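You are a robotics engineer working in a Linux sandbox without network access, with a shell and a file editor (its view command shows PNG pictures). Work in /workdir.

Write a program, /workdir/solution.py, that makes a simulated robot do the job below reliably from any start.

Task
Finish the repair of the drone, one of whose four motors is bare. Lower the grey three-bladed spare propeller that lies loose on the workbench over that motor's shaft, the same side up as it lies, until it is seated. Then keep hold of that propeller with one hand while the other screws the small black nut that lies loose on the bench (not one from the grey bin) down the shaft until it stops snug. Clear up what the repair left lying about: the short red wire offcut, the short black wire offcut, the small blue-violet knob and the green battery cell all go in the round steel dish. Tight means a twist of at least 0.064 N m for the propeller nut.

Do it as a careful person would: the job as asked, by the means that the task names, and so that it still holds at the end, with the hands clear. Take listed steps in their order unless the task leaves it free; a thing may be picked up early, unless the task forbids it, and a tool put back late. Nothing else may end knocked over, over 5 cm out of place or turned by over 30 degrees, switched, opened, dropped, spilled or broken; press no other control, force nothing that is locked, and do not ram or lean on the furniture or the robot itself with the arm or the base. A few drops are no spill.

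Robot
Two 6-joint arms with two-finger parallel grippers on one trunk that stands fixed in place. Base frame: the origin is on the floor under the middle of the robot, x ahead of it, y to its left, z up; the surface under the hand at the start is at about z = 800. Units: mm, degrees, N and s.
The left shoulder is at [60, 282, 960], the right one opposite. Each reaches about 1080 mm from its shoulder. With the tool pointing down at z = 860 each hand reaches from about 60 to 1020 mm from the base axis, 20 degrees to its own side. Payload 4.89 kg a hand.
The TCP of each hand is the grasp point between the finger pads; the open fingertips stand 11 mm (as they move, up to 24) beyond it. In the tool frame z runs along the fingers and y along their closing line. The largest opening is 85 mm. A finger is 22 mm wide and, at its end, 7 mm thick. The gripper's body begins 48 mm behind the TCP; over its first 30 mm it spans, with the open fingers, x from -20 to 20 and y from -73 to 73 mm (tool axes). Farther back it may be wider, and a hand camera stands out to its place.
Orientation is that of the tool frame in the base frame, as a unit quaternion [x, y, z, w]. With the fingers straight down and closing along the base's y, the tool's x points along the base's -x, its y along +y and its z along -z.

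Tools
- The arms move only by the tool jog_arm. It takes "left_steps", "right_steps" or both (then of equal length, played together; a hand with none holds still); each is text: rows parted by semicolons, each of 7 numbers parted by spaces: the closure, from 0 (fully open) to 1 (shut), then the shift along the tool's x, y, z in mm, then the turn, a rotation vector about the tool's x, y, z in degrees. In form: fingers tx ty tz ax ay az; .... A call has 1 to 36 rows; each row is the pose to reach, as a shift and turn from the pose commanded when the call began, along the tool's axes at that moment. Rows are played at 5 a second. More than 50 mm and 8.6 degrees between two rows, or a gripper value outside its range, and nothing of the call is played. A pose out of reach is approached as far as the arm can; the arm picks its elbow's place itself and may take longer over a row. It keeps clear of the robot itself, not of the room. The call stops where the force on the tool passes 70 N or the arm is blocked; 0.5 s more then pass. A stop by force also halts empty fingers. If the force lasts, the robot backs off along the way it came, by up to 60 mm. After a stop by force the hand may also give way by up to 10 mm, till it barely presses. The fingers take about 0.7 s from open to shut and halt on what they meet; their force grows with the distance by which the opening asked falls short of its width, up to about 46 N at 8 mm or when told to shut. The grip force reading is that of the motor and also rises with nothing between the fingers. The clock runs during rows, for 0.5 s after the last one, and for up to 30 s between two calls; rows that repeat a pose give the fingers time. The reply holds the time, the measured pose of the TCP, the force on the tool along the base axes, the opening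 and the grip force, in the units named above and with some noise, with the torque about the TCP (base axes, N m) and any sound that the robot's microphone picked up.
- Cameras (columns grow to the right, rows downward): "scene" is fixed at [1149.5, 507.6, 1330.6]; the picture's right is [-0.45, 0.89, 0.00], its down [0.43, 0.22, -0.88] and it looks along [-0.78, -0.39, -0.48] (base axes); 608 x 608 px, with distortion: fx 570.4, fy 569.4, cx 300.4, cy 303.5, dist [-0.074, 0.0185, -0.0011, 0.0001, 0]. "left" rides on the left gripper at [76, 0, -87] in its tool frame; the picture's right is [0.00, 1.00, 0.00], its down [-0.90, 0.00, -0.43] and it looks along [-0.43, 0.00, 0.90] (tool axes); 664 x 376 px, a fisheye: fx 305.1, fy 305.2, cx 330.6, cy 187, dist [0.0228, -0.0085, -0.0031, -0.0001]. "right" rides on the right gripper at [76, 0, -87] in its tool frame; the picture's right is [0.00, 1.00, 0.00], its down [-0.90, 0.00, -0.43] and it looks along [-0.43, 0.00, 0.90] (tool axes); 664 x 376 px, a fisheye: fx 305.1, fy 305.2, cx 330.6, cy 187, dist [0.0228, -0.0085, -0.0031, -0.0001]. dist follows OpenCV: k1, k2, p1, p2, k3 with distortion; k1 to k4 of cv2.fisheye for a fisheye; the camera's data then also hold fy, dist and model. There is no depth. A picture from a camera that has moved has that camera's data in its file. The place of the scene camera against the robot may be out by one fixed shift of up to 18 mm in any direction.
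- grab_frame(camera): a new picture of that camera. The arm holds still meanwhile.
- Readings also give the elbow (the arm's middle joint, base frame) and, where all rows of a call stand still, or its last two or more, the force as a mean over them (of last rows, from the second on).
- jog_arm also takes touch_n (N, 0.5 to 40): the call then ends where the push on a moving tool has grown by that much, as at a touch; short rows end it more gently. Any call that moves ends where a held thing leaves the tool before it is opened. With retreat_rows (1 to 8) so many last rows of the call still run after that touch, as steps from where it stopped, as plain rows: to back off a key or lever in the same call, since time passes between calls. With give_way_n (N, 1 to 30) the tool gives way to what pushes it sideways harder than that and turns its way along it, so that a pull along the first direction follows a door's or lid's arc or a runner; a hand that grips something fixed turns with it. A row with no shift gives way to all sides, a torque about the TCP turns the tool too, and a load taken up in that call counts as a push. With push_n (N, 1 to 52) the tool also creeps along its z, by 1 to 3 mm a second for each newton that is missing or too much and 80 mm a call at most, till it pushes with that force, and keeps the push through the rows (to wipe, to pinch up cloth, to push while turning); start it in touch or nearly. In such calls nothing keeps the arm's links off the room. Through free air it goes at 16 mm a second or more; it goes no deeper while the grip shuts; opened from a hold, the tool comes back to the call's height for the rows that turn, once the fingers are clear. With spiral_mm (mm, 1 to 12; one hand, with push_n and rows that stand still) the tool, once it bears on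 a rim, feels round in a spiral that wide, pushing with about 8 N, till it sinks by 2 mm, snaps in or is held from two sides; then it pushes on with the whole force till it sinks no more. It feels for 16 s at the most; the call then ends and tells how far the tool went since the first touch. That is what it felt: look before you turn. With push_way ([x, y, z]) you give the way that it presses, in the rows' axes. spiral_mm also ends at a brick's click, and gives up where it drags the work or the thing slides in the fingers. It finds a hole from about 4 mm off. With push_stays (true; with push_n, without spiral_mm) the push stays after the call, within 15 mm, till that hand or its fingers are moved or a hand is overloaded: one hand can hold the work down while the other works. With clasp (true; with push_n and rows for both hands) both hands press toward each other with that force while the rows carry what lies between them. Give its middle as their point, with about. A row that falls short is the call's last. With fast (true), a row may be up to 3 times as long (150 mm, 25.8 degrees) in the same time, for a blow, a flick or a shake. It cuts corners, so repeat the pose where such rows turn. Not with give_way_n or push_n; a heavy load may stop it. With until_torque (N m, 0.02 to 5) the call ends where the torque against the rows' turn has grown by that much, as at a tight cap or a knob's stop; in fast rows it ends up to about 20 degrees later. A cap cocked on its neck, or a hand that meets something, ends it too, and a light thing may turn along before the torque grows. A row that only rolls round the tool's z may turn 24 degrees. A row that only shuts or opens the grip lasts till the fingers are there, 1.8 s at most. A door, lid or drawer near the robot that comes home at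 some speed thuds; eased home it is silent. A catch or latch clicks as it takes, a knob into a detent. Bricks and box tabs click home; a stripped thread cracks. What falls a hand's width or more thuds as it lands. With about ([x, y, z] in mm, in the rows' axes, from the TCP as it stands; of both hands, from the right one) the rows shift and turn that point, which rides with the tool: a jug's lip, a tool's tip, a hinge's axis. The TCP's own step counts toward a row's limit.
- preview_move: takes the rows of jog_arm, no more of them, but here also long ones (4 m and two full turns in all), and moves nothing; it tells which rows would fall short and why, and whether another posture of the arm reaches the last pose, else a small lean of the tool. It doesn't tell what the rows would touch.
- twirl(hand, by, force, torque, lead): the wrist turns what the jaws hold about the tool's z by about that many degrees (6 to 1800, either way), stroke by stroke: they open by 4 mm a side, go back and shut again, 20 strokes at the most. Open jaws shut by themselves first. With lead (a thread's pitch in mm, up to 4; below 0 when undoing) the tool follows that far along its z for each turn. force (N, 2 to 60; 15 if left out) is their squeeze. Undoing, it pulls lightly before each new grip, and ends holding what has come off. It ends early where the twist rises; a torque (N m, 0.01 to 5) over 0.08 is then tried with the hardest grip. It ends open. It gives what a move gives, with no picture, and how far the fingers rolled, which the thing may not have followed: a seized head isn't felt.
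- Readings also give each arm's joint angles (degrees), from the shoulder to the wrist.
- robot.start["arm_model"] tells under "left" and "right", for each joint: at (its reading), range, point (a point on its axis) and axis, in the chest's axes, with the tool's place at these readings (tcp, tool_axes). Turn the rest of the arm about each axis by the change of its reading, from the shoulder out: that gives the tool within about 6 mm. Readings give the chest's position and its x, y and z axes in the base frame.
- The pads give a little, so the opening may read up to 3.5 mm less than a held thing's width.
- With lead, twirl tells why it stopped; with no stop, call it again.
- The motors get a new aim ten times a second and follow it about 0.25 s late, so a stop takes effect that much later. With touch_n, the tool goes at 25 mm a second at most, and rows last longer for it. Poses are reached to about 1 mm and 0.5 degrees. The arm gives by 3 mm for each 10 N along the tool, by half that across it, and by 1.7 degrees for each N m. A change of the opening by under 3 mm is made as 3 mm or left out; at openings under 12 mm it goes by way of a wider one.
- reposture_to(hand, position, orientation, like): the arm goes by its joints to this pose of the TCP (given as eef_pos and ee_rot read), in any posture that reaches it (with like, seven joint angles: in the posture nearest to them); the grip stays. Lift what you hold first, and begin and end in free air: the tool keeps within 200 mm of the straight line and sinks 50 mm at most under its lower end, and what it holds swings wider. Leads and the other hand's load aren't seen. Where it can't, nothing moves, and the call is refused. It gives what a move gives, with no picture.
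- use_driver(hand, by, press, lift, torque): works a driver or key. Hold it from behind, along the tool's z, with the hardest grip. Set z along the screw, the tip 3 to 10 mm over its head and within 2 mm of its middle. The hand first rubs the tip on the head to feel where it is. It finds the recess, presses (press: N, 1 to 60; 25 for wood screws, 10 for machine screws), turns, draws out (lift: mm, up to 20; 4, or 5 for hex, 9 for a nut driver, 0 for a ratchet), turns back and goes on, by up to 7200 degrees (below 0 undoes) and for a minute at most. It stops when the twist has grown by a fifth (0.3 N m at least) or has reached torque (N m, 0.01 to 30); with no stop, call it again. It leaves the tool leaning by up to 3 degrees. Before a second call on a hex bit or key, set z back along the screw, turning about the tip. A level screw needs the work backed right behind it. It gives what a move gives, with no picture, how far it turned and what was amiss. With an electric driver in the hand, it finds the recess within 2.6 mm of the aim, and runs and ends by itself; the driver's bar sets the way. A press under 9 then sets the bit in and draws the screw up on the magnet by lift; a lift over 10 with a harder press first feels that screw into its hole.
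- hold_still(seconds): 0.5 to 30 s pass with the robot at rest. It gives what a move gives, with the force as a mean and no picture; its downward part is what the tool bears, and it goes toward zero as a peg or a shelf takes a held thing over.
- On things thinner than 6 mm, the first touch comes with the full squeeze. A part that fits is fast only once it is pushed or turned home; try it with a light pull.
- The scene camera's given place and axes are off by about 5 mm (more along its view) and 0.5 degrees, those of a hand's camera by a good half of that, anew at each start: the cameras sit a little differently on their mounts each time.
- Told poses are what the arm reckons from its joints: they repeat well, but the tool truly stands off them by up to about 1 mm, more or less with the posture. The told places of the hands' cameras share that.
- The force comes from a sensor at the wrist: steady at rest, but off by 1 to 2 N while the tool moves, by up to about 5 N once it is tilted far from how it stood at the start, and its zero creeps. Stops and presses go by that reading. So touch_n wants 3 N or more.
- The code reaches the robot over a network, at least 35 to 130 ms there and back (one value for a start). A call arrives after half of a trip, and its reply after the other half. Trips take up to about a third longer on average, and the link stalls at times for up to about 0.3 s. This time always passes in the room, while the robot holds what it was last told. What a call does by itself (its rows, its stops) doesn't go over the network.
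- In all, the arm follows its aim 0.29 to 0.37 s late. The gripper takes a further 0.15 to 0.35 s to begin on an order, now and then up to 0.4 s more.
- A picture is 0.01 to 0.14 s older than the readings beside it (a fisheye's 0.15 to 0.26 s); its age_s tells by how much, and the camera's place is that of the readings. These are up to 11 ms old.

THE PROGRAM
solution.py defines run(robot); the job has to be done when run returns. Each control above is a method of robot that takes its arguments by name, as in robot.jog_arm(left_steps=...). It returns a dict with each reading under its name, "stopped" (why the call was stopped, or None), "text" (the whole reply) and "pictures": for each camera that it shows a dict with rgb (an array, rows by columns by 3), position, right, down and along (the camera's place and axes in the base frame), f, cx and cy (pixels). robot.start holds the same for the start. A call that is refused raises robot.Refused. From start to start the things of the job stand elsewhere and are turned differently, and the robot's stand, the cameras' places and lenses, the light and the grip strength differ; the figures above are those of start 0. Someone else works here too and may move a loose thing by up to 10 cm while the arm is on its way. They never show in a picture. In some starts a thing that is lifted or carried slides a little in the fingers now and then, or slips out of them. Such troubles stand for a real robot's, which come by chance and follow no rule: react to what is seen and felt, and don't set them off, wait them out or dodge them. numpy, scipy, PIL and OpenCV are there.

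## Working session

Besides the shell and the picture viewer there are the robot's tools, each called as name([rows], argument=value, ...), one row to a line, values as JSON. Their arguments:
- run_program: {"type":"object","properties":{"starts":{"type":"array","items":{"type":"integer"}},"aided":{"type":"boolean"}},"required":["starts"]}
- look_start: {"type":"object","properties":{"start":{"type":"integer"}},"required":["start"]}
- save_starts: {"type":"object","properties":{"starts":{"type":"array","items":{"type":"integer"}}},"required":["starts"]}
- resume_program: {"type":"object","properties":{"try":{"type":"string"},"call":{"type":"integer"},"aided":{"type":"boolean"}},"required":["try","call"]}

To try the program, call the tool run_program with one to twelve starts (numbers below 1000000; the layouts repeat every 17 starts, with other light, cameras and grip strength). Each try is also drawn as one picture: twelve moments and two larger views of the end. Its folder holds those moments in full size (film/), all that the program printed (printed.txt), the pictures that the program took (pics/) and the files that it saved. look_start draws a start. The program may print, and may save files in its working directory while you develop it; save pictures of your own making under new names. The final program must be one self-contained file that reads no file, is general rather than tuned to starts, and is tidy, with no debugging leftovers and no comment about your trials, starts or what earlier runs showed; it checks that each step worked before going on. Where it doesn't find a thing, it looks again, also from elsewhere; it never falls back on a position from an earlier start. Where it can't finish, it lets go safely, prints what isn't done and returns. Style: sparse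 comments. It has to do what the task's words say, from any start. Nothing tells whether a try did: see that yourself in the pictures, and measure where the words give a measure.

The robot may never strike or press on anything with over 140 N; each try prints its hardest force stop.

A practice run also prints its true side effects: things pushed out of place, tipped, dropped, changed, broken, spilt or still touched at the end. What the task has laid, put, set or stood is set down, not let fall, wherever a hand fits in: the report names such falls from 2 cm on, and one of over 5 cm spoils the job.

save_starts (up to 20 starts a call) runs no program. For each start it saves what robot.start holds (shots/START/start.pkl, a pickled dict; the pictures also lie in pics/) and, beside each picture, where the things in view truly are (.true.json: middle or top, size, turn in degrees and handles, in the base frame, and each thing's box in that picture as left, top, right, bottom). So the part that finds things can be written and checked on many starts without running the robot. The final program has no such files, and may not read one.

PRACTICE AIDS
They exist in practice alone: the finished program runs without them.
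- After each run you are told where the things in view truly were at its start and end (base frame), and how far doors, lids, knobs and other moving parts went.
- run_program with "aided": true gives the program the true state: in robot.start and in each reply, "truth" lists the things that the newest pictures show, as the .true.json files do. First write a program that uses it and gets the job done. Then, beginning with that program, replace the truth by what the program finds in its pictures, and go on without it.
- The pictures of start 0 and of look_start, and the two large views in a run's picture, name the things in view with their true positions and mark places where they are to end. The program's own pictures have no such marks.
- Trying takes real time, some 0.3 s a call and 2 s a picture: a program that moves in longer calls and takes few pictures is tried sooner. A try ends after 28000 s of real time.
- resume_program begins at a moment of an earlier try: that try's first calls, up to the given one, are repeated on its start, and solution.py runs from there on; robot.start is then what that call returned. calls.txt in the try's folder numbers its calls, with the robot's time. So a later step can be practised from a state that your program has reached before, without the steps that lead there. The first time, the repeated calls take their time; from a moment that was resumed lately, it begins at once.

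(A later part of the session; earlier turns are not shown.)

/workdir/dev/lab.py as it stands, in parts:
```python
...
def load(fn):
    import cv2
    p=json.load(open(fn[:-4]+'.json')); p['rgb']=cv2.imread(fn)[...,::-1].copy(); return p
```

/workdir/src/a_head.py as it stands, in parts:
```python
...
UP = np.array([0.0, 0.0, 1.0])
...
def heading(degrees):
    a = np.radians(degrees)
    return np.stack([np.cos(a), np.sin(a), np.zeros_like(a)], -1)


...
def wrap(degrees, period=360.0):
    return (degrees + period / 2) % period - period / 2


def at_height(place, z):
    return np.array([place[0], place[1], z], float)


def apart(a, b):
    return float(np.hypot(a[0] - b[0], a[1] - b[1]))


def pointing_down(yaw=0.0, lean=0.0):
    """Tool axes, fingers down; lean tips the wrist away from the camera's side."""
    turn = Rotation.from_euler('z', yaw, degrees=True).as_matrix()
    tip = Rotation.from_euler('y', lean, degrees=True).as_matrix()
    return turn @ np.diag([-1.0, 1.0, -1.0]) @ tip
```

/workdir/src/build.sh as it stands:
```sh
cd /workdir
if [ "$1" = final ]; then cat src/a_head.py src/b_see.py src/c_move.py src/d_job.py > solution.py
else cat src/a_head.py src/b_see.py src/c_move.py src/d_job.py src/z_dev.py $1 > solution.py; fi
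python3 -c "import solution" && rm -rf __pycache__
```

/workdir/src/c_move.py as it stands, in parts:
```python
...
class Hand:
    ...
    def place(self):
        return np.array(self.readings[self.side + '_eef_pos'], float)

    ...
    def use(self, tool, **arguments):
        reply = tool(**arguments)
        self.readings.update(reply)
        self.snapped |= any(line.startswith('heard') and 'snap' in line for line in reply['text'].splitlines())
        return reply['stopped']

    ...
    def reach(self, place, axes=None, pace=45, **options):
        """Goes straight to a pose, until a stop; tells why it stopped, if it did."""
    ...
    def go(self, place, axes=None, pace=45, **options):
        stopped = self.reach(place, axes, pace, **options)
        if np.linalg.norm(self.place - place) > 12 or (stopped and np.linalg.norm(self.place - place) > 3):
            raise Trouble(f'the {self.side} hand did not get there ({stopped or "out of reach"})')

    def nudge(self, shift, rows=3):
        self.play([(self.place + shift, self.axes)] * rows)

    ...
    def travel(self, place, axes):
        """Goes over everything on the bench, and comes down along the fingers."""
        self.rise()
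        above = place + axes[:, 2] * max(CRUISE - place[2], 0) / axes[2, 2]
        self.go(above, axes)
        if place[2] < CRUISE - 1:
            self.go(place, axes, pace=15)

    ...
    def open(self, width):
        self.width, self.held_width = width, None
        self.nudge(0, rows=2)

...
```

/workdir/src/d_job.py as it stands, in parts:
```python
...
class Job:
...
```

run_program(starts=[1], aided=true)

```text
start 1: the program ran to its end; ended at 1015 s after 401 calls; force stops 0; side effects: none; picture: runs/016_start1/film.png
truly, at the start (base frame, mm): drone motor middle [802.0, 77.0, 859.0], turned to 0.0 degrees (shut 0.0, open 360.0); clockwise spare propeller middle [517.0, 402.0, 805.0], turned -157.0 degrees; lithium cell middle [494.0, -18.0, 809.0], turned -81.0 degrees; steel parts dish middle [538.0, -263.0, 815.0], turned -100.0 degrees; control knob middle [600.0, -68.0, 810.0], turned 84.0 degrees; wire offcut middle [565.0, 54.0, 802.0], turned -4.0 degrees; wire offcut middle [704.0, -142.0, 802.0], turned -94.0 degrees; masking tape middle [540.0, 220.0, 812.0], turned -180.0 degrees; deep kit box catch middle [686.0, -254.0, 854.0], turned to 90.0 degrees (shut 0.0, open 90.0); pitch stick middle [738.0, 364.0, 861.0], turned to 0.0 degrees (shut -28.0, open 28.0); deep kit box catch middle [651.0, -334.0, 854.0], turned to 90.0 degrees (shut 0.0, open 90.0); servo plug middle [666.0, -338.0, 857.0], turned 167.0 degrees; propeller nut middle [751.0, -110.0, 879.0], turned -180.0 degrees; radio power switch middle [734.0, 414.0, 846.0], slid to -0.0 (shut 0.0, open 8.0); joystick module middle [712.0, -294.0, 851.0], turned 67.0 degrees; anticlockwise propeller middle [742.0, -97.0, 873.0], turned -180.0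 degrees
truly, at the end (base frame, mm): drone motor middle [802.0, 78.0, 859.0], turned to -3.1 degrees (shut 0.0, open 360.0); clockwise spare propeller middle [793.0, 91.0, 873.0], turned -170.0 degrees; lithium cell middle [560.0, -265.0, 823.0], turned -180.0 degrees; steel parts dish middle [538.0, -263.0, 815.0], turned -100.0 degrees; control knob middle [513.0, -266.0, 824.0], turned -44.0 degrees; wire offcut middle [547.0, -223.0, 816.0], turned 0.0 degrees; wire offcut middle [706.0, -252.0, 857.0], turned 88.0 degrees; voltage knob middle [533.0, -677.0, 884.0], turned to 0.0 degrees (shut 0.0, open 270.0); marker pen middle [380.0, -660.0, 809.0], turned -100.0 degrees; output button middle [571.0, -629.0, 829.0], slid to -0.0 (shut 0.0, open 3.0); deep kit box catch middle [651.0, -334.0, 854.0], turned to 90.0 degrees (shut 0.0, open 90.0); servo plug middle [666.0, -338.0, 857.0], turned 167.0 degrees; masking tape middle [540.0, 220.0, 812.0], turned -180.0 degrees; bench power supply middle [611.0, -670.0, 864.0], turned -120.0 degrees; servo lead middle [713.0, -386.0, 863.0]; throttle stick middle [726.0, 456.0, 858.0], turned to -28.0 degrees (shut -28.0, open 28.0)
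truly, parts that move: drone motor turns from 0 (shut) to 360 (open) degrees: 0 at the start, -3.1 to 0 on the way, -3.1 at the end; deep kit box catch turns from 0 (shut) to 90 (open) degrees: 90 at the start, 90 to 90 on the way, 90 at the end; pitch stick turns from -28 (shut) to 28 (open) degrees: 0 at the start, 0 to 0 on the way, 0 at the end; deep kit box catch turns from 0 (shut) to 90 (open) degrees: 90 at the start, 90 to 90 on the way, 90 at the end; radio power switch slides from 0 (shut) to 8 (open) mm: -0 at the start, -0 to -0 on the way, -0 at the end; throttle stick turns from -28 (shut) to 28 (open) degrees: -28 at the start, -28 to -28 on the way, -28 at the end; voltage knob turns from 0 (shut) to 270 (open) degrees: 0 at the start, 0 to 0 on the way, 0 at the end; supply power button slides from 0 (shut) to 3 (open) mm: -0 at the start, -0 to -0 on the way, -0 at the end
0.  ],yaw-90/lean0)
[367 940s] crowding min/median/max (0.00,18.47,168.21)
[367 940s] crowding min/median/max (50.38,536.68,972.15)
[367 940s] crowding min/median/max (233.54,2413.23,3792.16)
[370 947s] TRUTH [('trol knob', 514, -266, 947, -44.0, 1)]
[370 947s] find_dish () -> S([ 540.83 -266.17  830.  ] a0 s0.41)
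[371 952s]   r {'touch_n': 7} [513.8, -264.7, 867.9] F [0.5, 0.4, 1.2] op 19.2
[372 954s]   r {'touch_n': 7} [513.1, -265.2, 842.3] F [0.7, 0.7, 1.7] op 19.2 stopped in row 7 (right hand): the force on the tool changed by as much as was asked; the commanded pose now lies on the row's line, as far along as the tool got
[373 955s]   r  [513.1, -265.2, 842.2] F [0.6, 0.8, 1.3] op 28.0
[376 960s] TRUTH [('trol knob', 513, -266, 824, -44.0, 0)]
[376 960s] lies_in_dish (knob) -> True
[376 960s] attempt (put the knob in the dish,knob) -> True
[383 976s] agreed (cell) -> S([494.35 -19.62 809.  ] a8 s3.00)
[383 976s] crowding min/median/max (66.02,144.49,198.65)
[383 976s] roomiest () -> ([494.35 -19.62 827.67],yaw8/lean0)
[385 982s]   r  [495.1, -19.5, 887.6] F [0.7, 1.2, 1.0] op 32.8
[387 986s]   r {'touch_n': 8} [494.2, -19.3, 838.4] F [0.8, 0.5, 0.9] op 32.8
[388 987s]   r  [494.7, -19.7, 831.4] F [0.6, 0.9, 0.7] op 32.8
[389 989s]   r {'touch_n': 6} [494.4, -19.4, 827.4] F [0.6, 0.2, 0.8] op 32.8
[390 991s]   r  [494.3, -19.4, 827.5] F [0.9, 0.1, 1.0] op 18.0
[391 992s]   r  [494.0, -20.4, 862.7] F [0.1, 0.3, -0.1] op 18.0
[391 992s] crowding min/median/max (0.00,39.32,576.00)
[391 992s] roomiest () -> ([ 562.25 -265.23  829.  ],yaw-90/lean-0)
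[391 992s] crowding min/median/max (0.00,41.31,175.71)
[391 992s] crowding min/median/max (129.01,747.96,1697.24)
[391 992s] crowding min/median/max (343.45,2265.64,7015.95)
[394 998s] TRUTH [('hium cell', 563, -265, 947, -180.0, 1)]
[394 998s] find_dish () -> S([ 537.92 -265.51  830.  ] a0 s0.34)
[395 1003s]   r {'touch_n': 7} [562.3, -265.0, 866.6] F [0.2, 0.6, 0.4] op 18.0
[396 1005s]   r {'touch_n': 7} [562.8, -265.0, 841.4] F [0.2, 0.2, 1.1] op 18.0 stopped in row 7 (right hand): the force on the tool changed by as much as was asked; the commanded pose now lies on the row's line, as far along as the tool got
[397 1007s]   r  [562.8, -264.9, 841.4] F [-0.1, -0.2, 0.9] op 26.5
[400 1012s] TRUTH [('hium cell', 560, -265, 823, -180.0, 18)]
[400 1012s] lies_in_dish (cell) -> True
[400 1012s] attempt (put the cell in the dish,cell) -> True
[401 1015s] attempt (move the right hand away) -> True
real 2440 cpu 100
```

```bash
cd /workdir; cut -c1-210 runs/016_start1/printed.txt | grep -v "crowding" | head -190
```

```text
[3 4s] TRUTH [('propeller', 517, 402, 805, -157.0, 0), ('hium cell', 494, -18, 809, -81.0, 0), ('arts dish', 538, -263, 815, -100.0, 0), ('trol knob', 600, -68, 810, 84.0, 0), ('re offcut', 565, 54, 802, -4.0, 
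[5 7s] TRUTH [('eller nut', 751, -110, 879, -180.0, 0), ('propeller', 742, -97, 873, -180.0, 0), ('eller nut', 620, 50, 803, 180.0, 0)]
[13 20s] find_rotor () -> S([ 750.21 -111.3   873.5 ] a78 s0.38)
[13 20s] find_rotor () -> S([ 750.1 -114.6  873.5] a80 s0.41)
[13 20s] attempt (look over the bench) -> True
[13 20s] find_spokes () -> S([254.88 525.9  867.5 ] a42 s0.14)
[13 20s] find_spokes () -> S([800.21  78.84 867.5 ] a0 s0.37)
[13 20s] find_spokes () -> S([ 750.45 -114.39  867.5 ] a54 s0.22)
[13 20s] find_spokes () -> S([ 749.75 -114.75  867.5 ] a0 s0.20)
[13 20s] find_spokes () -> S([ 544.01 -300.54  867.5 ] a36 s0.15)
[15 40s] find_spokes () -> S([799.68  78.67 867.5 ] a0 s0.41)
[15 40s] find_spokes () -> S([799.56  78.55 867.5 ] a57 s0.49)
[17 46s] find_spokes () -> S([802.49  75.37 867.5 ] a57 s0.45)
[20 54s] find_spokes () -> S([803.75  77.82 867.5 ] a57 s0.42)
[20 54s] calibrate left [-0.5   2.08  3.99 -0.02 -0.   -0.06] [802.15  77.22] n 3 res 0.46
[20 54s] agreed (motor) -> S([802.15  77.22 867.5 ] a57 s3.00)
[22 58s]   l  [802.1, 77.4, 924.9] F [-0.4, 0.1, 0.0] op 85.2
[31 71s] find_spokes () -> S([801.81  77.34 867.5 ] a57 s0.49)
[31 71s] find_shaft_top () -> S([801.56  77.39 884.5 ] a0 s0.51)
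[31 71s] find_spokes () -> S([802.5   77.38 867.5 ] a57 s0.45)
[31 71s] find_shaft_top () -> S([801.99  76.77 884.5 ] a0 s0.49)
[31 71s] find_spokes () -> S([802.1   76.92 867.5 ] a57 s0.42)
[31 71s] find_shaft_top () -> S([802.37  77.36 884.5 ] a0 s0.44)
[31 71s] find_spokes () -> S([801.8   77.68 867.5 ] a57 s0.49)
[31 71s] find_shaft_top () -> S([801.97  77.68 884.5 ] a0 s0.50)
[31 71s] find_spokes () -> S([801.92  77.18 867.5 ] a57 s0.49)
[31 71s] find_shaft_top () -> S([801.75  77.25 884.5 ] a0 s0.51)
[31 71s] find_spokes () -> S([802.51  77.39 867.5 ] a57 s0.49)
[31 71s] find_shaft_top () -> S([802.33  77.46 884.5 ] a0 s0.60)
[31 71s] calibrate left [ 0.27  2.08  3.48 -0.05 -0.19  0.19] [802.08  77.43] n 12 res 0.71
[31 71s] find_rotor () -> S([523.74 394.79 805.  ] a102 s0.54)
[31 71s] find_rotor () -> S([840.87 194.08 805.  ] a45 s0.40)
[31 71s] find_rotor () -> S([ 780.37 -101.21  805.  ] a78 s0.51)
[31 71s] find_rotor () -> S([ 712.78 -205.77  805.  ] a105 s0.20)
[31 71s] find_rotor () -> S([ 566.08 -329.96  805.  ] a65 s0.20)
[34 87s] TRUTH [('hium cell', 735, 565, 813, -90.0, 11)]
[34 87s] find_rotor () -> S([527.03 392.11 805.  ] a102 s0.56)
[34 87s] find_rotor () -> S([527.24 391.68 805.  ] a102 s0.58)
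[36 96s] find_rotor () -> S([528.44 386.9  805.  ] a100 s0.55)
[39 107s] find_rotor () -> S([530.1  393.13 805.  ] a104 s0.58)
[39 107s] find_hub () -> S([528.99 390.94 808.  ] a0 s0.51)
[39 107s] find_hub () -> S([529.94 390.79 808.  ] a0 s0.38)
[39 107s] find_hub () -> S([529.69 391.43 808.  ] a0 s0.34)
[39 107s] agreed (propeller) -> S([529.54 391.05 808.  ] a-18 s3.00)
[39 107s] roomiest () -> ([527.99 392.02 828.39],yaw148/lean30)
[42 123s]   l  [502.7, 408.4, 879.6] F [-0.5, -0.6, -0.3] op 26.0
[43 123s] find_hub () -> S([529.16 391.23 808.  ] a0 s0.60)
[44 126s]   l {'touch_n': 8} [524.0, 394.2, 837.4] F [-0.3, -0.5, -0.6] op 26.0
[45 128s]   l  [527.9, 392.4, 832.1] F [0.1, -0.9, -0.8] op 26.0
[46 129s]   l {'touch_n': 6} [527.9, 392.2, 829.1] F [-0.7, -0.6, -1.0] op 26.0
[47 131s]   l  [527.9, 392.2, 829.0] F [-0.1, -0.6, -0.8] op 13.2
[48 133s]   l  [527.7, 391.8, 863.7] F [-0.2, -1.0, -1.5] op 13.2
[51 140s]   l  [795.3, 124.0, 923.9] F [0.1, -0.9, -0.8] op 13.2
[52 140s] TRUTH [('propeller', 788, 137, 900, -174.0, 0)]
[52 140s] find_hub () -> S([796.65 123.85 902.89] a0 s0.70)
[52 140s] find_spokes () -> S([802.09  77.98 867.5 ] a57 s0.53)
[52 140s] aim_hub () -> [-9.64 -0.85 18.69]
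[53 142s]   l  [801.6, 78.1, 920.3] F [0.4, 0.0, -1.0] op 13.2
[54 144s]   l  [800.7, 78.5, 916.8] F [0.0, -1.2, -0.8] op 13.2
[55 146s]   l  [800.9, 78.5, 916.8] F [0.3, -0.5, -1.0] op 13.2
[56 148s]   l  [800.4, 77.6, 916.6] F [0.6, -0.5, -1.3] op 13.2
[57 149s]   l  [801.1, 78.5, 916.4] F [-0.1, -0.8, -1.1] op 13.2
[58 151s]   l  [800.9, 78.1, 916.5] F [0.3, -1.0, -0.5] op 13.2
[59 156s]   l {'touch_n': 6} [800.6, 77.8, 900.6] F [0.1, -0.5, -1.1] op 13.2
[59 156s] lower_onto_shaft () -> True
[60 157s]   l  [800.8, 77.8, 899.1] F [-0.1, -0.4, -0.3] op 13.2
[61 159s]   l  [800.7, 77.9, 898.7] F [0.2, -0.7, 2.0] op 13.2
[62 160s]   l  [800.7, 78.0, 898.6] F [-0.2, -0.7, 5.2] op 13.2
[63 161s]   l  [800.7, 78.0, 898.6] F [-0.5, -0.7, 6.7] op 13.2
[64 163s]   l  [800.9, 78.0, 898.6] F [-0.5, -0.6, 10.3] op 13.2
[65 164s]   l  [801.1, 78.3, 898.3] F [-1.1, -0.5, 11.8] op 13.2
[66 165s]   l  [801.1, 78.3, 898.3] F [-1.9, 1.8, 15.3] op 13.2
[67 167s]   l  [801.1, 78.4, 898.2] F [-2.4, -0.2, 18.7] op 13.2
[68 168s]   l  [801.1, 78.4, 898.2] F [-2.8, 1.6, 20.3] op 13.2
[69 169s]   l  [801.0, 78.3, 898.2] F [-3.3, 1.7, 23.9] op 13.2
[70 171s]   l  [801.0, 78.2, 898.3] F [-1.9, 1.7, 11.4] op 13.2
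[71 173s]   l  [800.9, 78.3, 898.4] F [-0.4, -1.0, -1.1] op 26.0
[75 182s]   l  [801.2, 77.5, 920.8] F [-0.7, 0.5, 0.1] op 8.0
[76 184s]   l  [802.6, 78.4, 911.8] F [0.2, -0.4, -0.2] op 8.0
[77 185s]   l  [802.1, 77.5, 913.0] F [-0.4, 0.0, 0.2] op 8.0
[78 187s]   l  [802.2, 78.6, 911.7] F [0.1, 0.3, 0.5] op 8.0
[79 189s]   l  [802.0, 77.3, 912.1] F [-0.6, 0.0, 0.1] op 8.0
[80 190s]   l  [801.9, 78.6, 912.3] F [-0.4, 0.1, 0.1] op 8.0
[81 192s]   l  [801.8, 77.8, 912.0] F [0.0, 0.4, -0.2] op 8.0
[82 195s]   l {'touch_n': 6} [802.2, 78.0, 900.6] F [-1.0, 0.7, 5.4] op 8.0
[83 197s]   l  [802.2, 78.0, 900.6] F [-1.6, 1.1, 7.4] op 8.0
[84 198s]   l  [802.3, 78.0, 900.5] F [-2.3, 1.2, 11.1] op 8.0
[85 199s]   l  [802.3, 78.1, 900.4] F [-2.6, 1.7, 13.1] op 8.0
[86 201s]   l  [802.3, 78.1, 900.4] F [-3.5, 1.8, 16.4] op 8.0
[87 202s]   l  [802.3, 78.1, 900.3] F [-3.8, 2.4, 18.0] op 8.0
[88 203s]   l  [802.3, 78.1, 900.3] F [-4.4, 2.1, 21.7] op 8.0
[89 205s]   l  [802.3, 78.1, 900.2] F [-4.9, 2.3, 23.7] op 8.0
[90 206s]   l  [802.3, 78.0, 900.2] F [-5.6, 2.7, 26.9] op 8.0
[91 207s]   l  [801.7, 78.2, 899.3] F [-7.3, 3.8, 28.7] op 8.5 heard: snap
[92 209s]   l  [801.8, 78.3, 899.5] F [-2.4, 1.9, 13.1] op 8.0
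[96 215s] TRUTH [('propeller', 794, 91, 873, -173.0, 0), ('propeller', 742, -97, 873, 180.0, 0)]
[98 219s] find_rotor () -> S([802.49  77.3  873.  ] a88 s0.41)
[98 219s] attempt (fit the propeller,propeller) -> True
[102 230s] find_rotor () -> S([802.14  77.53 873.  ] a88 s0.40)
[109 249s] agreed (nut) -> S([620.33  50.14 802.  ] a33 s3.00)
[109 249s] roomiest () -> ([620.33  50.14 827.29],yaw38/lean0)
[112 258s]   l  [620.4, 49.3, 887.0] F [-0.2, 0.2, 0.3] op 20.5
[114 262s]   l {'touch_n': 8} [619.7, 50.3, 837.5] F [0.4, 0.2, 0.1] op 20.5
[115 264s]   l  [620.8, 50.1, 831.2] F [-0.3, 0.1, 0.3] op 20.5
[116 265s]   l {'touch_n': 6} [620.5, 50.0, 827.0] F [-0.3, 0.7, 0.3] op 20.5
[117 267s]   l  [620.5, 50.0, 827.1] F [-0.2, 0.2, 0.3] op 9.2
[118 269s]   l  [620.3, 49.9, 862.5] F [-0.5, 0.7, -0.8] op 9.2
[122 280s]   r  [714.7, 23.2, 897.7] F [-0.2, 2.5, 0.6] op 39.5
[123 282s]   r  [738.1, 44.1, 874.0] F [-0.7, 3.0, 0.9] op 39.5
[124 284s]   r  [738.2, 43.9, 874.0] F [-2.1, 1.4, 0.2] op 15.5
[127 286s] TRUTH [('propeller', 793, 91, 873, -171.0, 0), ('eller nut', 802, 78, 927, 83.0, 0), ('eller nut', 751, -110, 879, 180.0, 0)]
[127 286s] find_shaft_top () -> S([801.82  78.13 884.5 ] a0 s0.54)
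[127 286s] nut_in_fingers () -> None
screw down the nut: the nut has shifted in the fingers
[129 289s]   r  [738.3, 44.0, 874.0] F [-0.6, 3.4, 0.6] op 40.0
[133 301s]   l  [620.7, 49.9, 867.5] F [-0.3, 0.9, -0.2] op 9.2
[134 303s]   l {'touch_n': 7} [620.7, 49.8, 835.5] F [0.1, 0.7, 0.4] op 9.2
[135 305s]   l {'touch_n': 6} [621.2, 49.6, 827.7] F [-0.6, 0.6, 0.0] op 9.2
[136 307s]   l  [621.2, 49.6, 827.7] F [-0.6, 0.5, 0.3] op 18.0
[141 314s] find_rotor () -> S([802.55  77.61 873.  ] a89 s0.39)
[143 319s] TRUTH [('eller nut', 621, 49, 803, 177.0, 0)]
[148 332s] agreed (nut) -> S([621.09  49.2  802.  ] a44 s3.00)
[148 332s] roomiest () -> ([621.09  49.2  827.29],yaw-98/lean0)
[150 338s]   l  [620.9, 49.2, 886.8] F [-0.3, 0.1, -0.1] op 20.5
[152 341s]   l {'touch_n': 8} [621.0, 48.9, 837.9] F [-0.3, 0.2, 0.1] op 20.5
[153 343s]   l  [620.8, 49.7, 831.1] F [-0.3, 0.3, -0.1] op 20.5
[154 345s]   l  [620.8, 49.6, 831.0] F [-0.6, 0.4, -0.1] op 20.5
[155 346s]   l {'touch_n': 6} [621.7, 48.6, 828.1] F [-0.9, 1.1, -0.1] op 20.5
[156 348s]   l  [621.8, 48.5, 828.1] F [-0.7, 1.1, -0.1] op 9.2
[157 350s]   l  [620.8, 49.6, 861.5] F [-0.4, 0.3, -1.1] op 9.2
[161 359s]   r  [716.0, 20.8, 898.4] F [-0.1, 3.7, 0.5] op 40.0
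[162 362s]   r  [737.7, 43.6, 873.1] F [0.1, 3.3, 0.0] op 40.0
[163 364s]   r  [737.9, 43.3, 873.1] F [0.0, 3.8, 0.4] op 15.2
[166 367s] TRUTH [('eller nut', 801, 79, 925, -144.0, 1)]
[166 367s] find_shaft_top () -> S([802.35  77.85 884.5 ] a0 s0.55)
[166 367s] nut_in_fingers () -> None
screw down the nut: the nut has shifted in the fingers
[168 370s]   r  [737.9, 43.3, 873.1] F [-0.2, 3.6, 0.3] op 40.0
[172 379s]   l  [621.6, 49.0, 867.6] F [-0.5, 0.8, 0.2] op 9.2
[173 382s]   l {'touch_n': 7} [622.0, 48.8, 836.2] F [-0.2, 0.8, 0.5] op 9.2
[174 384s]   l {'touch_n': 6} [621.8, 47.8, 829.1] F [-0.6, 0.8, -0.3] op 9.2
[175 385s]   l  [621.8, 47.8, 829.1] F [-0.6, 0.4, -0.1] op 18.0
[181 397s] find_rotor () -> S([802.35  77.75 873.  ] a89 s0.40)
[183 401s] TRUTH [('eller nut', 622, 48, 803, -180.0, 0)]
[188 414s] agreed (nut) -> S([622.52  48.64 802.  ] a46 s3.00)
[188 414s] roomiest () -> ([622.52  48.64 827.29],yaw37/lean0)
[191 424s]   l  [622.3, 48.7, 887.1] F [-0.1, 0.4, 0.4] op 20.0
[193 428s]   l {'touch_n': 8} [622.4, 49.1, 837.5] F [-0.4, 0.0, 0.0] op 20.0
[194 429s]   l  [622.1, 49.1, 831.4] F [-0.4, 0.5, 0.2] op 20.0
[195 431s]   l  [622.9, 48.7, 831.5] F [-0.6, 0.5, 0.1] op 20.0
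[196 432s]   l {'touch_n': 6} [623.0, 48.6, 826.5] F [-0.6, 0.5, 0.2] op 20.0
[197 434s]   l  [623.0, 48.6, 826.6] F [-0.6, 0.6, 0.3] op 9.2
[198 436s]   l  [622.4, 48.4, 862.6] F [-0.5, 0.4, -0.7] op 9.2
[202 447s]   r  [716.2, 20.4, 898.1] F [-0.4, 3.7, 0.4] op 39.5
[203 449s]   r  [738.8, 43.9, 873.1] F [-0.9, 3.8, 0.4] op 39.5
[204 452s]   r  [738.9, 43.7, 873.0] F [-0.3, 3.6, 0.6] op 15.2
[207 454s] TRUTH [('propeller', 793, 91, 873, -170.0, 0)]
[207 454s] find_shaft_top () -> S([801.94  78.28 884.5 ] a0 s0.53)
[207 454s] nut_in_fingers () -> 0.25
[207 454s] aim_nut () -> [ 0.25  0.   26.6 ]
[208 456s]   l  [802.3, 78.5, 917.9] F [-0.3, 0.8, 0.8] op 9.2
[209 458s]   l  [802.5, 78.2, 914.1] F [-0.3, 1.1, 0.1] op 9.2
[210 460s]   l  [802.2, 78.2, 913.9] F [-0.3, 0.5, -0.1] op 9.2
[211 463s]   l {'touch_n': 6} [802.1, 77.9, 907.0] F [-0.8, 0.3, 3.9] op 8.8
[211 463s] lower_onto_shaft () -> True
[212 526s]   l {'by': 1080, 'force': 20, 'torque': 0.12, 'lead': 0.8} [801.7, 78.3, 906.5] F [-0.2, 0.6, -0.8] op 14.8 fingers rolled: 1010.0 strokes: 7
[213 587s]   l {'by': 1080, 'force': 20, 'torque': 0.12, 'lead': 0.8} [802.2, 78.2, 904.4] F [0.1, 0.4, 0.0] op 14.8 fingers rolled: 900.0 strokes: 6
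[214 621s]   l {'by': 1080, 'force': 20, 'torque': 0.12, 'lead': 0.8} [802.0, 78.1, 904.1] F [-0.8, 0.4, -0.6] op 14.8 fingers rolled: 230.0 strokes: 4 stopped: the twist at the wrist rose to the torque asked f
[216 624s]   r  [738.6, 43.9, 873.8] F [-0.4, 3.8, 0.8] op 39.5
[218 630s] attempt (screw down the nut,nut) -> True
[219 633s] attempt (move the left hand away) -> True
[219 633s] find_dish () -> S([526.64 218.33 830.  ] a0 s0.38)
[219 633s] find_dish () -> S([ 841.48 -159.13  830.  ] a0 s0.17)
[219 633s] find_dish () -> S([ 748.91 -341.48  830.  ] a0 s0.18)
[219 633s] find_dish () -> S([ 538.57 -268.97  830.  ] a0 s0.54)
[219 633s] find_dish () -> S([ 540.06 -268.4   830.  ] a0 s0.34)
[221 636s] find_dish () -> S([ 538.58 -267.24  830.  ] a0 s0.46)
[221 636s] find_dish () -> S([ 538.54 -267.23  830.  ] a0 s0.46)
[223 641s] find_dish () -> S([ 539.74 -265.67  830.  ] a0 s0.47)
[226 649s] TRUTH [('eller nut', 751, -109, 879, 180.0, 0), ('propeller', 742, -96, 873, 180.0, 0)]
[226 649s] find_dish () -> S([ 537.39 -262.88  830.  ] a0 s0.47)
[226 649s] calibrate right [ 1.52  0.3  -4.13 -0.09  0.04  0.08] [ 538.25 -265.24] n 3 res 0.71
[226 649s] agreed (dish) -> S([ 538.25 -265.24  830.  ] a0 s3.00)
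[228 654s] TRUTH [('eller nut', 802, 78, 879, 80.0, 0)]
[233 667s] agreed (red wire) -> S([565.74  52.8  802.3 ] a-4 s3.00)
[233 667s] roomiest () -> ([565.74  52.8  825.72],yaw176/lean0)
[236 678s]   r  [565.3, 53.4, 885.7] F [0.4, 0.2, 0.3] op 22.0
[238 681s]   r {'touch_n': 8} [566.0, 53.3, 835.3] F [0.2, 0.6, 0.1] op 22.0
[239 683s]   r  [565.8, 52.0, 830.2] F [0.4, 1.4, 0.4] op 22.0
[240 685s]   r  [566.1, 53.2, 829.4] F [0.1, 1.1, 0.2] op 22.0
```

```bash
cd /workdir; cut -c1-230 runs/016_start1/printed.txt | sed 's/; the commanded pose.*//' | awk -F'[][ ]' '$2>=240 && $2<=367 || $2==""' | head -130; grep -n crowding runs/016_start1/printed.txt | head -4
```

```text
[240 685s]   r  [566.1, 53.2, 829.4] F [0.1, 1.1, 0.2] op 22.0
[241 687s]   r  [565.9, 52.1, 830.0] F [1.0, 1.3, 0.9] op 22.0
[242 688s]   r  [565.4, 53.1, 829.6] F [0.8, 0.8, 0.5] op 22.0
[243 690s]   r {'touch_n': 6} [565.4, 52.8, 826.3] F [0.5, 0.8, 0.7] op 22.0
[244 692s]   r  [565.4, 52.5, 828.7] F [1.0, 0.4, 1.7] op 0.0 stopped in row 2 (right hand): the held thing left the tool
[245 693s]   r  [565.4, 52.5, 828.8] F [0.1, 1.0, 0.9] op 14.0
[249 702s] TRUTH [('re offcut', 565, 49, 802, -7.0, 0)]
[251 706s] lies_in_dish (red wire) -> False
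[258 722s] agreed (red wire) -> S([565.52  48.31 802.3 ] a-7 s3.00)
[258 722s] crowding min/median/max (0.44,37.98,563.14)
[258 722s] roomiest () -> ([565.52  48.31 825.72],yaw173/lean0)
[261 734s]   r  [565.2, 48.7, 885.7] F [0.5, 0.6, 0.7] op 21.5
[263 737s]   r {'touch_n': 8} [565.5, 48.3, 836.1] F [0.8, 0.8, 1.0] op 21.5
[264 739s]   r  [565.6, 48.5, 829.8] F [0.2, 1.2, 1.1] op 21.5
[265 740s]   r {'touch_n': 6} [565.6, 48.3, 825.3] F [0.6, 0.9, 0.8] op 21.5
[266 742s]   r  [565.6, 48.3, 825.3] F [0.4, 0.9, 0.8] op 6.5
[267 744s]   r  [565.3, 48.0, 860.7] F [0.4, 0.7, 0.2] op 6.5
[267 744s] crowding min/median/max (0.00,176.21,1158.66)
[267 744s] roomiest () -> ([ 535.2  -231.38  826.8 ],yaw5/lean-0)
[267 744s] crowding min/median/max (0.00,111.27,873.80)
[267 744s] crowding min/median/max (370.63,680.42,2428.36)
[267 744s] crowding min/median/max (808.47,2788.11,10599.80)
[270 752s]   r  [534.9, -231.4, 962.0] F [1.1, 0.9, 0.4] op 0.0 heard: thud stopped in row 2 (right hand): the held thing left the tool
[272 754s] TRUTH [('re offcut', 547, -223, 816, 0.0, 0)]
[272 754s] lies_in_dish (red wire) -> True
[272 754s] attempt (put the red wire in the dish,red wire) -> True
[279 770s] agreed (black wire) -> S([ 704.55 -146.56  802.3 ] a82 s2.00)
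[279 770s] crowding min/median/max (458.58,9370.14,18519.18)
[279 770s] roomiest () -> ([ 705.43 -153.23  827.93],yaw-83/lean30)
[281 776s]   r  [708.6, -182.3, 880.8] F [-0.8, 1.6, 0.3] op 21.5
[283 780s]   r {'touch_n': 8} [706.4, -158.3, 835.9] F [-0.3, 1.1, 1.2] op 21.5
[284 781s]   r  [705.7, -154.1, 831.8] F [0.2, 2.0, 0.8] op 21.5
[285 783s]   r  [705.0, -152.7, 832.3] F [0.0, 1.9, 0.5] op 21.5
[286 785s]   r  [706.2, -152.7, 832.4] F [0.2, 1.3, 0.5] op 21.5
[287 786s]   r  [704.9, -153.9, 831.3] F [0.2, 2.0, 0.7] op 21.5
[288 788s]   r  [705.1, -152.9, 832.3] F [-0.2, 1.9, 0.8] op 21.5
[289 790s]   r {'touch_n': 6} [705.8, -153.9, 827.3] F [0.0, 1.6, 0.9] op 21.5
[290 792s]   r  [706.3, -154.1, 829.8] F [-0.2, 1.6, 5.4] op 0.0
[291 794s]   r  [706.3, -154.1, 830.0] F [0.1, 1.4, 0.6] op 14.0
[294 799s] TRUTH [('re offcut', 708, -142, 804, -90.0, 81)]
[296 804s] lies_in_dish (black wire) -> False
[303 821s] agreed (black wire) -> S([ 708.22 -145.12  802.3 ] a-90 s2.00)
[303 821s] crowding min/median/max (531.67,11871.19,19494.38)
[303 821s] roomiest () -> ([ 708.23 -151.85  827.93],yaw-90/lean30)
[305 826s]   r  [708.6, -181.4, 879.5] F [0.1, 1.8, 1.0] op 21.5
[307 830s]   r {'touch_n': 8} [707.4, -156.4, 837.3] F [0.0, 1.4, 0.9] op 21.5
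[308 831s]   r  [708.5, -152.2, 831.9] F [0.2, 1.2, 0.9] op 21.5
[309 833s]   r {'touch_n': 6} [708.1, -152.0, 827.8] F [0.3, 1.9, 0.9] op 21.5
[310 835s]   r  [708.1, -152.0, 827.8] F [0.4, 2.1, 0.7] op 3.5
[311 836s]   r  [708.7, -169.2, 858.0] F [-0.1, 2.5, 0.7] op 3.5
[311 836s] crowding min/median/max (0.00,9.37,565.15)
[311 836s] roomiest () -> ([ 519.07 -294.15  829.3 ],yaw-45/lean30)
[311 836s] crowding min/median/max (734.00,1961.60,2711.37)
[311 836s] crowding min/median/max (4513.39,7352.01,9852.83)
[311 836s] crowding min/median/max (12182.91,17576.14,21388.53)
[312 839s]   r  [707.2, -222.2, 952.5] F [-0.2, 2.2, 0.1] op 0.0 heard: thud stopped in row 9 (right hand): the held thing left the tool
[315 844s] TRUTH [('re offcut', 706, -252, 857, 88.0, 61)]
[317 848s] lies_in_dish (black wire) -> False
[330 870s] lies_in_dish (black wire) -> False
[343 892s] lies_in_dish (black wire) -> False
[352 906s] attempt (put the black wire in the dish,black wire) -> False
[359 922s] agreed (knob) -> S([600.31 -69.69 809.  ] a73 s3.00)
[359 922s] crowding min/median/max (1.52,34.94,316.05)
[359 922s] roomiest () -> ([600.31 -69.69 827.67],yaw36/lean0)
[361 930s]   r  [600.4, -69.8, 888.4] F [1.3, 0.4, 1.4] op 35.5
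[363 933s]   r {'touch_n': 8} [600.5, -69.8, 837.2] F [0.5, 0.9, 1.7] op 35.5
[364 935s]   r  [600.7, -69.4, 831.6] F [1.0, 0.0, 0.9] op 35.5
[365 936s]   r {'touch_n': 6} [600.2, -70.0, 828.5] F [1.3, 0.4, 0.5] op 35.5
[366 938s]   r  [600.2, -70.0, 828.5] F [1.2, 0.8, 0.7] op 19.2
[367 940s]   r  [600.0, -69.3, 862.3] F [0.5, 1.0, 0.4] op 19.2
[367 940s] crowding min/median/max (0.00,86.31,661.69)
[367 940s] roomiest () -> ([ 513.25 -264.97  830.  ],yaw-90/lean0)
[367 940s] crowding min/median/max (0.00,18.47,168.21)
[367 940s] crowding min/median/max (50.38,536.68,972.15)
[367 940s] crowding min/median/max (233.54,2413.23,3792.16)
45:[39 107s] crowding min/median/max (1182.01,1566.50,1704.93)
102:[109 249s] crowding min/median/max (23.43,30.55,326.82)
125:[148 332s] crowding min/median/max (22.91,29.62,334.65)
149:[188 414s] crowding min/median/max (22.12,32.19,328.57)
```

```bash
cd /workdir
cat > dev/e14.py <<'E'


def run(robot):
    t0 = _t.time(); job = Job(robot); h = job.right
    def wire():
        r = robot.grab_frame(camera='right')
        return [q for q in r['truth'] if 'offcut' in q['name']]
    h.travel(np.array([470., 0, 1030]), pointing_down())
    w = max(wire(), key=lambda q: q['centre'][1]); P = np.array(w['centre']); yaw = wrap(w['yaw'], 180)
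    def st(tag): print(tag, h.readings['clock'], h.place, h.force, h.opening, h.readings['right_grasp_force'])
    for width in (0, 4.0, 0):
        R = pointing_down(yaw); h.width = 20
        h.go(at_height(P, 850), R, pace=25); h.go(at_height(P, 829), R, pace=8); h.reach(at_height(P, 820), R, pace=1, touch_n=4); st('touch')
        h.width = width; h.nudge(0); st(f'grip {width}'); p = h.place
        print(h.reach(p + 40 * UP, R, pace=8)); st('up')
        print(h.reach(p + 135 * UP, R, pace=15)); st('high')
        print(h.reach(p + [0, -150, 135], pointing_down(yaw + 60), pace=30)); st('away')
        print(h.reach(p + 40 * UP, R, pace=30)); st('back')
        w = [q for q in wire() if apart(q['centre'], P) < 30]; print([(q['centre'], q['yaw'], q['tilt']) for q in w])
        if h.opening < 1: break
        h.go(p + 0.7 * UP, R, pace=6); h.open(20); P = at_height(p, 802)
    print('real', _t.time() - t0, 'start', t0 % 10000)
E
sh src/build.sh dev/e14.py; ls runs/016_start1/pics | grep left.png | sed -n 18,40p | tr '\n' ' '; python3 - <<'E'
import cv2,numpy as np
ims=[cv2.resize(cv2.imread(f'/workdir/runs/016_start1/pics/{n}_left.png')[160:290,265:395],None,fx=2.6,fy=2.6,interpolation=cv2.INTER_CUBIC) for n in ('127','166','207')]
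cv2.imwrite('/workdir/v/a.png',np.hstack(ims))
E
```

```text
126_left.png 128_left.png 131_left.png 134_left.png 139_left.png 155_left.png 168_left.png 170_left.png 173_left.png 175_left.png 178_left.png 182_left.png 198_left.png 212_left.png 215_left.png 217_left.png 219_left.png 222_left.png 227_left.png 243_left.png [ WARN:0@0.009] global loadsave.cpp:275 findDecoder imread_('/workdir/runs/016_start1/pics/127_left.png'): can't open/read file: check file path/integrity
Traceback (most recent call last):
  File "<stdin>", line 2, in <module>
TypeError: 'NoneType' object is not subscriptable
```

run_program(starts=[1,5], aided=true)

```text
start 1: the program ran to its end; ended at 60 s after 33 calls; force stops 0; side effects: none; picture: runs/017_start1/film.png
truly, at the start (base frame, mm): drone motor middle [802.0, 77.0, 859.0], turned to 0.0 degrees (shut 0.0, open 360.0); clockwise spare propeller middle [517.0, 402.0, 805.0], turned -157.0 degrees; lithium cell middle [494.0, -18.0, 809.0], turned -81.0 degrees; steel parts dish middle [538.0, -263.0, 815.0], turned -100.0 degrees; control knob middle [600.0, -68.0, 810.0], turned 84.0 degrees; wire offcut middle [565.0, 54.0, 802.0], turned -4.0 degrees; wire offcut middle [704.0, -142.0, 802.0], turned -94.0 degrees; masking tape middle [540.0, 220.0, 812.0], turned -180.0 degrees; deep kit box catch middle [686.0, -254.0, 854.0], turned to 90.0 degrees (shut 0.0, open 90.0); pitch stick middle [738.0, 364.0, 861.0], turned to 0.0 degrees (shut -28.0, open 28.0); deep kit box catch middle [651.0, -334.0, 854.0], turned to 90.0 degrees (shut 0.0, open 90.0); servo plug middle [666.0, -338.0, 857.0], turned 167.0 degrees; propeller nut middle [751.0, -110.0, 879.0], turned -180.0 degrees; radio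 power switch middle [734.0, 414.0, 846.0], slid to -0.0 (shut 0.0, open 8.0); joystick module middle [712.0, -294.0, 851.0], turned 67.0 degrees; anticlockwise propeller middle [742.0, -97.0, 873.0], turned -180.0 degrees
truly, at the end (base frame, mm): drone motor middle [802.0, 77.0, 859.0], turned to 0.0 degrees (shut 0.0, open 360.0); clockwise spare propeller middle [517.0, 402.0, 805.0], turned -157.0 degrees; lithium cell middle [494.0, -18.0, 809.0], turned -81.0 degrees; steel parts dish middle [538.0, -263.0, 815.0], turned -100.0 degrees; control knob middle [600.0, -68.0, 810.0], turned 84.0 degrees; wire offcut middle [553.0, 1.0, 802.0], turned -76.0 degrees; wire offcut middle [704.0, -142.0, 802.0], turned -94.0 degrees; propeller nut middle [620.0, 50.0, 803.0], turned 180.0 degrees; masking tape middle [540.0, 220.0, 812.0], turned -180.0 degrees; test probe middle [756.0, 165.0, 805.0], turned 177.0 degrees; drone motor middle [751.0, -110.0, 859.0], turned to -0.0 degrees (shut 0.0, open 360.0); anticlockwise propeller middle [742.0, -97.0, 873.0], turned -180.0 degrees; propeller nut middle [751.0, -110.0, 879.0], turned -180.0 degrees; glass fuse middle [646.0, 300.0, 802.0], turned -90.0 degrees; test probe middle [766.0, 221.0, 805.0], turned 174.0 degrees; pitch stick middle [738.0, 364.0, 861.0], turned to 0.0 degrees (shut -28.0, open 28.0)
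truly, parts that move: drone motor turns from 0 (shut) to 360 (open) degrees: 0 at the start, 0 to 0 on the way, 0 at the end; deep kit box catch turns from 0 (shut) to 90 (open) degrees: 90 at the start, 90 to 90 on the way, 90 at the end; pitch stick turns from -28 (shut) to 28 (open) degrees: 0 at the start, 0 to 0 on the way, 0 at the end; deep kit box catch turns from 0 (shut) to 90 (open) degrees: 90 at the start, 90 to 90 on the way, 90 at the end; radio power switch slides from 0 (shut) to 8 (open) mm: -0 at the start, -0 to -0 on the way, -0 at the end; drone motor turns from 0 (shut) to 360 (open) degrees: 0 at the start, 0 to 0 on the way, 0 at the end; throttle stick turns from -28 (shut) to 28 (open) degrees: -28 at the start, -28 to -28 on the way, -28 at the end; drone motor turns from 0 (shut) to 360 (open) degrees: -0 at the start, -0 to -0 on the way, -0 at the end
touch 8.7 [565.   54.8 825. ] [-0.1  0.6  1.6] 19.5 0.0
grip 0 10.6 [565.   54.8 825.1] [0.1 0.2 1.1] 6.5 36.3
None
up 12.5 [564.9  54.8 864.7] [ 0.   0.7 -0.6] 6.5 36.6
None
high 14.8 [565.3  54.2 960.3] [ 0.6  0.6 -0.3] 6.5 35.9
None
away 17.4 [564.3 -95.3 960.2] [0.5 0.4 0.2] 6.5 35.8
None
back 19.9 [565.   54.6 865.3] [0.3 0.  0.4] 6.5 36.5
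[([565.0, 54.0, 843.0], -3.0, 9)]
touch 28.6 [565.5  55.2 825.1] [0.2 0.4 1.2] 20.0 0.1
grip 4.0 30.4 [565.5  55.2 825.2] [0.2 0.1 1.2] 6.5 8.0
None
up 32.3 [565.4  55.  865. ] [0.4 0.3 0.2] 6.5 7.9
None
high 34.6 [565.8  55.1 960. ] [ 0.9  0.7 -0.4] 6.5 7.9
None
away 37.1 [566.4 -94.7 959.7] [ 0.1  0.5 -0.1] 6.5 7.5
stopped in row 6 (right hand): the held thing left the tool; the commanded pose is now the measured one
back 39.0 [565.9  13.6 890.7] [ 0.1 -0.4  0.2] 4.0 0.1
[]
touch 49.1 [565.5  55.  825. ] [0.4 0.9 1. ] 20.0 0.0
grip 0 50.8 [565.5  54.9 825. ] [0.6 0.6 0.8] 0.0 29.6
None
up 52.7 [565.5  55.  864.8] [ 0.3 -0.1 -0.5] 0.0 29.5
None
high 55.1 [566.2  55.2 960.2] [ 0.2  0.8 -0.5] 0.0 29.2
None
away 57.6 [565.1 -94.9 959.5] [0.3 0.8 0.3] 0.0 30.0
None
back 60.1 [567.   54.9 864.5] [0.2 0.  0.7] 0.0 29.2
[]
real 66.59603595733643 start 2369.5598089694977

start 5: the program ran to its end; ended at 64 s after 35 calls; force stops 0; side effects: none; picture: runs/017_start5/film.png
truly, at the start (base frame, mm): drone motor middle [702.0, 77.0, 859.0], turned to 0.0 degrees (shut 0.0, open 360.0); clockwise spare propeller middle [420.0, 389.0, 805.0], turned 169.0 degrees; lithium cell middle [302.0, -89.0, 809.0], turned -28.0 degrees; steel parts dish middle [382.0, -226.0, 815.0], turned -53.0 degrees; control knob middle [407.0, 14.0, 810.0], turned -27.0 degrees; wire offcut middle [492.0, 31.0, 802.0], turned -81.0 degrees; wire offcut middle [568.0, -61.0, 802.0], turned -134.0 degrees; masking tape middle [440.0, 220.0, 812.0], turned -180.0 degrees; propeller nut middle [651.0, -110.0, 879.0], turned -180.0 degrees; pitch stick middle [638.0, 364.0, 861.0], turned to 0.0 degrees (shut -28.0, open 28.0); deep kit box catch middle [586.0,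 -254.0, 854.0], turned to 90.0 degrees (shut 0.0, open 90.0); anticlockwise propeller middle [642.0, -97.0, 873.0], turned -180.0 degrees; drone motor middle [651.0, -110.0, 859.0], turned to -0.0 degrees (shut 0.0, open 360.0); joystick module middle [612.0, -294.0, 851.0], turned 67.0 degrees; deep kit box catch middle [551.0, -334.0, 854.0], turned to 90.0 degrees (shut 0.0, open 90.0); servo plug middle [566.0, -338.0, 857.0], turned 167.0 degrees
truly, at the end (base frame, mm): drone motor middle [702.0, 77.0, 859.0], turned to 0.0 degrees (shut 0.0, open 360.0); clockwise spare propeller middle [420.0, 389.0, 805.0], turned 169.0 degrees; lithium cell middle [302.0, -89.0, 809.0], turned -28.0 degrees; steel parts dish middle [382.0, -226.0, 815.0], turned -53.0 degrees; control knob middle [407.0, 14.0, 810.0], turned -27.0 degrees; wire offcut middle [492.0, 31.0, 802.0], turned -81.0 degrees; wire offcut middle [568.0, -61.0, 802.0], turned -134.0 degrees; propeller nut middle [520.0, 50.0, 803.0], turned 180.0 degrees; masking tape middle [440.0, 220.0, 812.0], turned -180.0 degrees; drone motor middle [651.0, -110.0, 859.0], turned to -0.0 degrees (shut 0.0, open 360.0); anticlockwise propeller middle [642.0, -97.0, 873.0], turned -180.0 degrees; propeller nut middle [651.0, -110.0, 879.0], turned -180.0 degrees; test probe middle [656.0, 165.0, 805.0], turned 177.0 degrees; test probe middle [666.0, 221.0, 805.0], turned 174.0 degrees; pitch stick middle [638.0, 364.0, 861.0], turned to 0.0 degrees (shut -28.0, open 28.0); deep kit box catch middle [586.0, -254.0, 854.0], turned to 90.0 degrees (shut 0.0, open 90.0)
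truly, parts that move: drone motor turns from 0 (shut) to 360 (open) degrees: 0 at the start, 0 to 0 on the way, 0 at the end; pitch stick turns from -28 (shut) to 28 (open) degrees: 0 at the start, 0 to 0 on the way, 0 at the end; deep kit box catch turns from 0 (shut) to 90 (open) degrees: 90 at the start, 90 to 90 on the way, 90 at the end; drone motor turns from 0 (shut) to 360 (open) degrees: -0 at the start, -0 to -0 on the way, -0 at the end; deep kit box catch turns from 0 (shut) to 90 (open) degrees: 90 at the start, 90 to 90 on the way, 90 at the end; deep kit box catch turns from 0 (shut) to 90 (open) degrees: 90 at the start, 90 to 90 on the way, 90 at the end; thumb stick turns from -25 (shut) to 25 (open) degrees: -0 at the start, -0 to -0 on the way, -0 at the end
touch 8.8 [491.7  31.1 824.5] [-0.8  0.1  0.8] 20.0 0.0
grip 0 10.8 [491.7  31.1 824.6] [-0.6  0.1  0.5] 6.4 37.6
None
up 12.7 [491.7  30.9 864.6] [-0.3  0.3 -0.6] 6.4 37.8
None
high 15.0 [492.2  30.8 959.5] [ 0.   0.2 -0.6] 6.4 38.0
None
away 17.5 [ 491.7 -118.4  959.5] [-0.6  0.7 -0.3] 6.4 37.8
None
back 20.1 [491.6  30.6 863.3] [0.  0.3 0.2] 6.4 38.5
[([491.0, 30.0, 841.0], -80.0, 5)]
touch 28.8 [492.3  30.8 824.8] [-0.4  0.4  0.5] 20.0 0.1
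grip 4.0 30.7 [492.3  30.7 825. ] [-0.4 -0.2 -0.1] 6.4 8.1
None
up 32.6 [492.3  30.8 864.7] [ 0.   0.2 -0.5] 6.4 8.0
None
high 34.9 [491.9  30.7 960.1] [-0.6 -0.1 -0.8] 6.4 7.5
None
away 37.4 [ 492.7 -118.8  960.2] [-0.5  0.5 -0.1] 6.4 8.0
None
back 40.0 [492.3  30.2 864.5] [-0.6  0.1  0.6] 6.8 8.2
[([491.0, 30.0, 842.0], -80.0, 3)]
touch 48.8 [491.9  31.  824.7] [-0.4  0.1  0.7] 20.0 0.1
grip 0 50.7 [491.9  31.  824.8] [-0.3  0.4  0.3] 6.4 37.4
None
up 52.6 [492.6  30.3 864.8] [-0.3  0.1 -0.6] 6.4 38.2
None
high 55.0 [491.5  31.9 959.4] [-0.3  0.3 -0.9] 6.4 37.5
None
away 57.5 [ 491.5 -119.4  960.1] [-0.3  0.9  0. ] 6.4 38.0
None
back 60.0 [492.6  31.4 865.4] [0.1 0.2 0. ] 6.4 38.2
[([492.0, 31.0, 843.0], -81.0, 1)]
real 74.38885378837585 start 2369.5342602729797
```

```bash
cd /workdir
cat > dev/e14.py <<'E'


def run(robot):
    t0 = _t.time(); job = Job(robot); h = job.right
    def wire(P=None):
        w = [q for q in robot.grab_frame(camera='right')['truth'] if 'offcut' in q['name']]
        return max(w, key=lambda q: q['centre'][1]) if P is None else min(w, key=lambda q: apart(q['centre'], P))
    h.travel(np.array([470., 0, 1030]), pointing_down())
    w = wire()
    for lean, shift in ((0, 17), (15, 12), (30, 12), (0, 13), (30, 0), (0, 0)):
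        P = np.array(w['centre']); yaw = wrap(w['yaw'], 180); R = pointing_down(yaw, lean); h.width = 20
        aim = at_height(P, 800) + shift * heading(yaw)
        if lean: aim += 11 * R[:, 0] + 4 * heading(yaw)
        p = aim - 24.6 * R[:, 2]
        h.go(p + 25 * UP, R, pace=25); h.go(p + 3.5 * UP, R, pace=8); h.reach(p - 4 * UP, R, pace=1, touch_n=4)
        z0 = h.place[2] - p[2]; h.width = 0; h.nudge(0); p = h.place; o = [h.opening]
        h.reach(p + 40 * UP, R, pace=8); o.append(h.opening)
        for k in range(2):
            h.reach(p + [0, -60, 40], pointing_down(yaw + 40, lean), pace=30); h.reach(p + 40 * UP, R, pace=30); o.append(h.opening)
        h.use(robot.hold_still, seconds=6); o.append(h.opening); w = wire(P)
        print((lean, shift), 'touch', round(z0, 1), 'op', o, 'dz', round(w['centre'][2] - h.place[2] + p[2] - 802.3, 1), 'tilt', w['tilt'], 'clock', h.readings['clock'])
        h.go(p + 1.5 * UP, R, pace=6); h.open(20); h.go(h.place + 60 * UP, pointing_down(yaw)); w = wire(P)
    print('real', _t.time() - t0, 'start', t0 % 10000)
E
sh src/build.sh dev/e14.py; grep -n grab runs/016_start1/calls.txt | sed -n 24,28p; python3 - <<'E'
import cv2,numpy as np,glob,json
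fs=[f for f in sorted(glob.glob('/workdir/runs/016_start1/pics/*_left.json')) if abs(json.load(open(f))['position'][2]-1037)<4]; print(fs)
ims=[cv2.resize(cv2.imread(f[:-4]+'png')[160:290,265:395],None,fx=2.6,fy=2.6,interpolation=cv2.INTER_CUBIC) for f in fs]
cv2.imwrite('/workdir/v/a.png',np.hstack(ims))
E
```

```text
113:113 258.6 s grab_frame
127:127 286.4 s grab_frame
139:139 310.7 s grab_frame
141:141 314.2 s grab_frame
143:143 319.5 s grab_frame
['/workdir/runs/016_start1/pics/067_left.json', '/workdir/runs/016_start1/pics/155_left.json', '/workdir/runs/016_start1/pics/198_left.json', '/workdir/runs/016_start1/pics/243_left.json']
```

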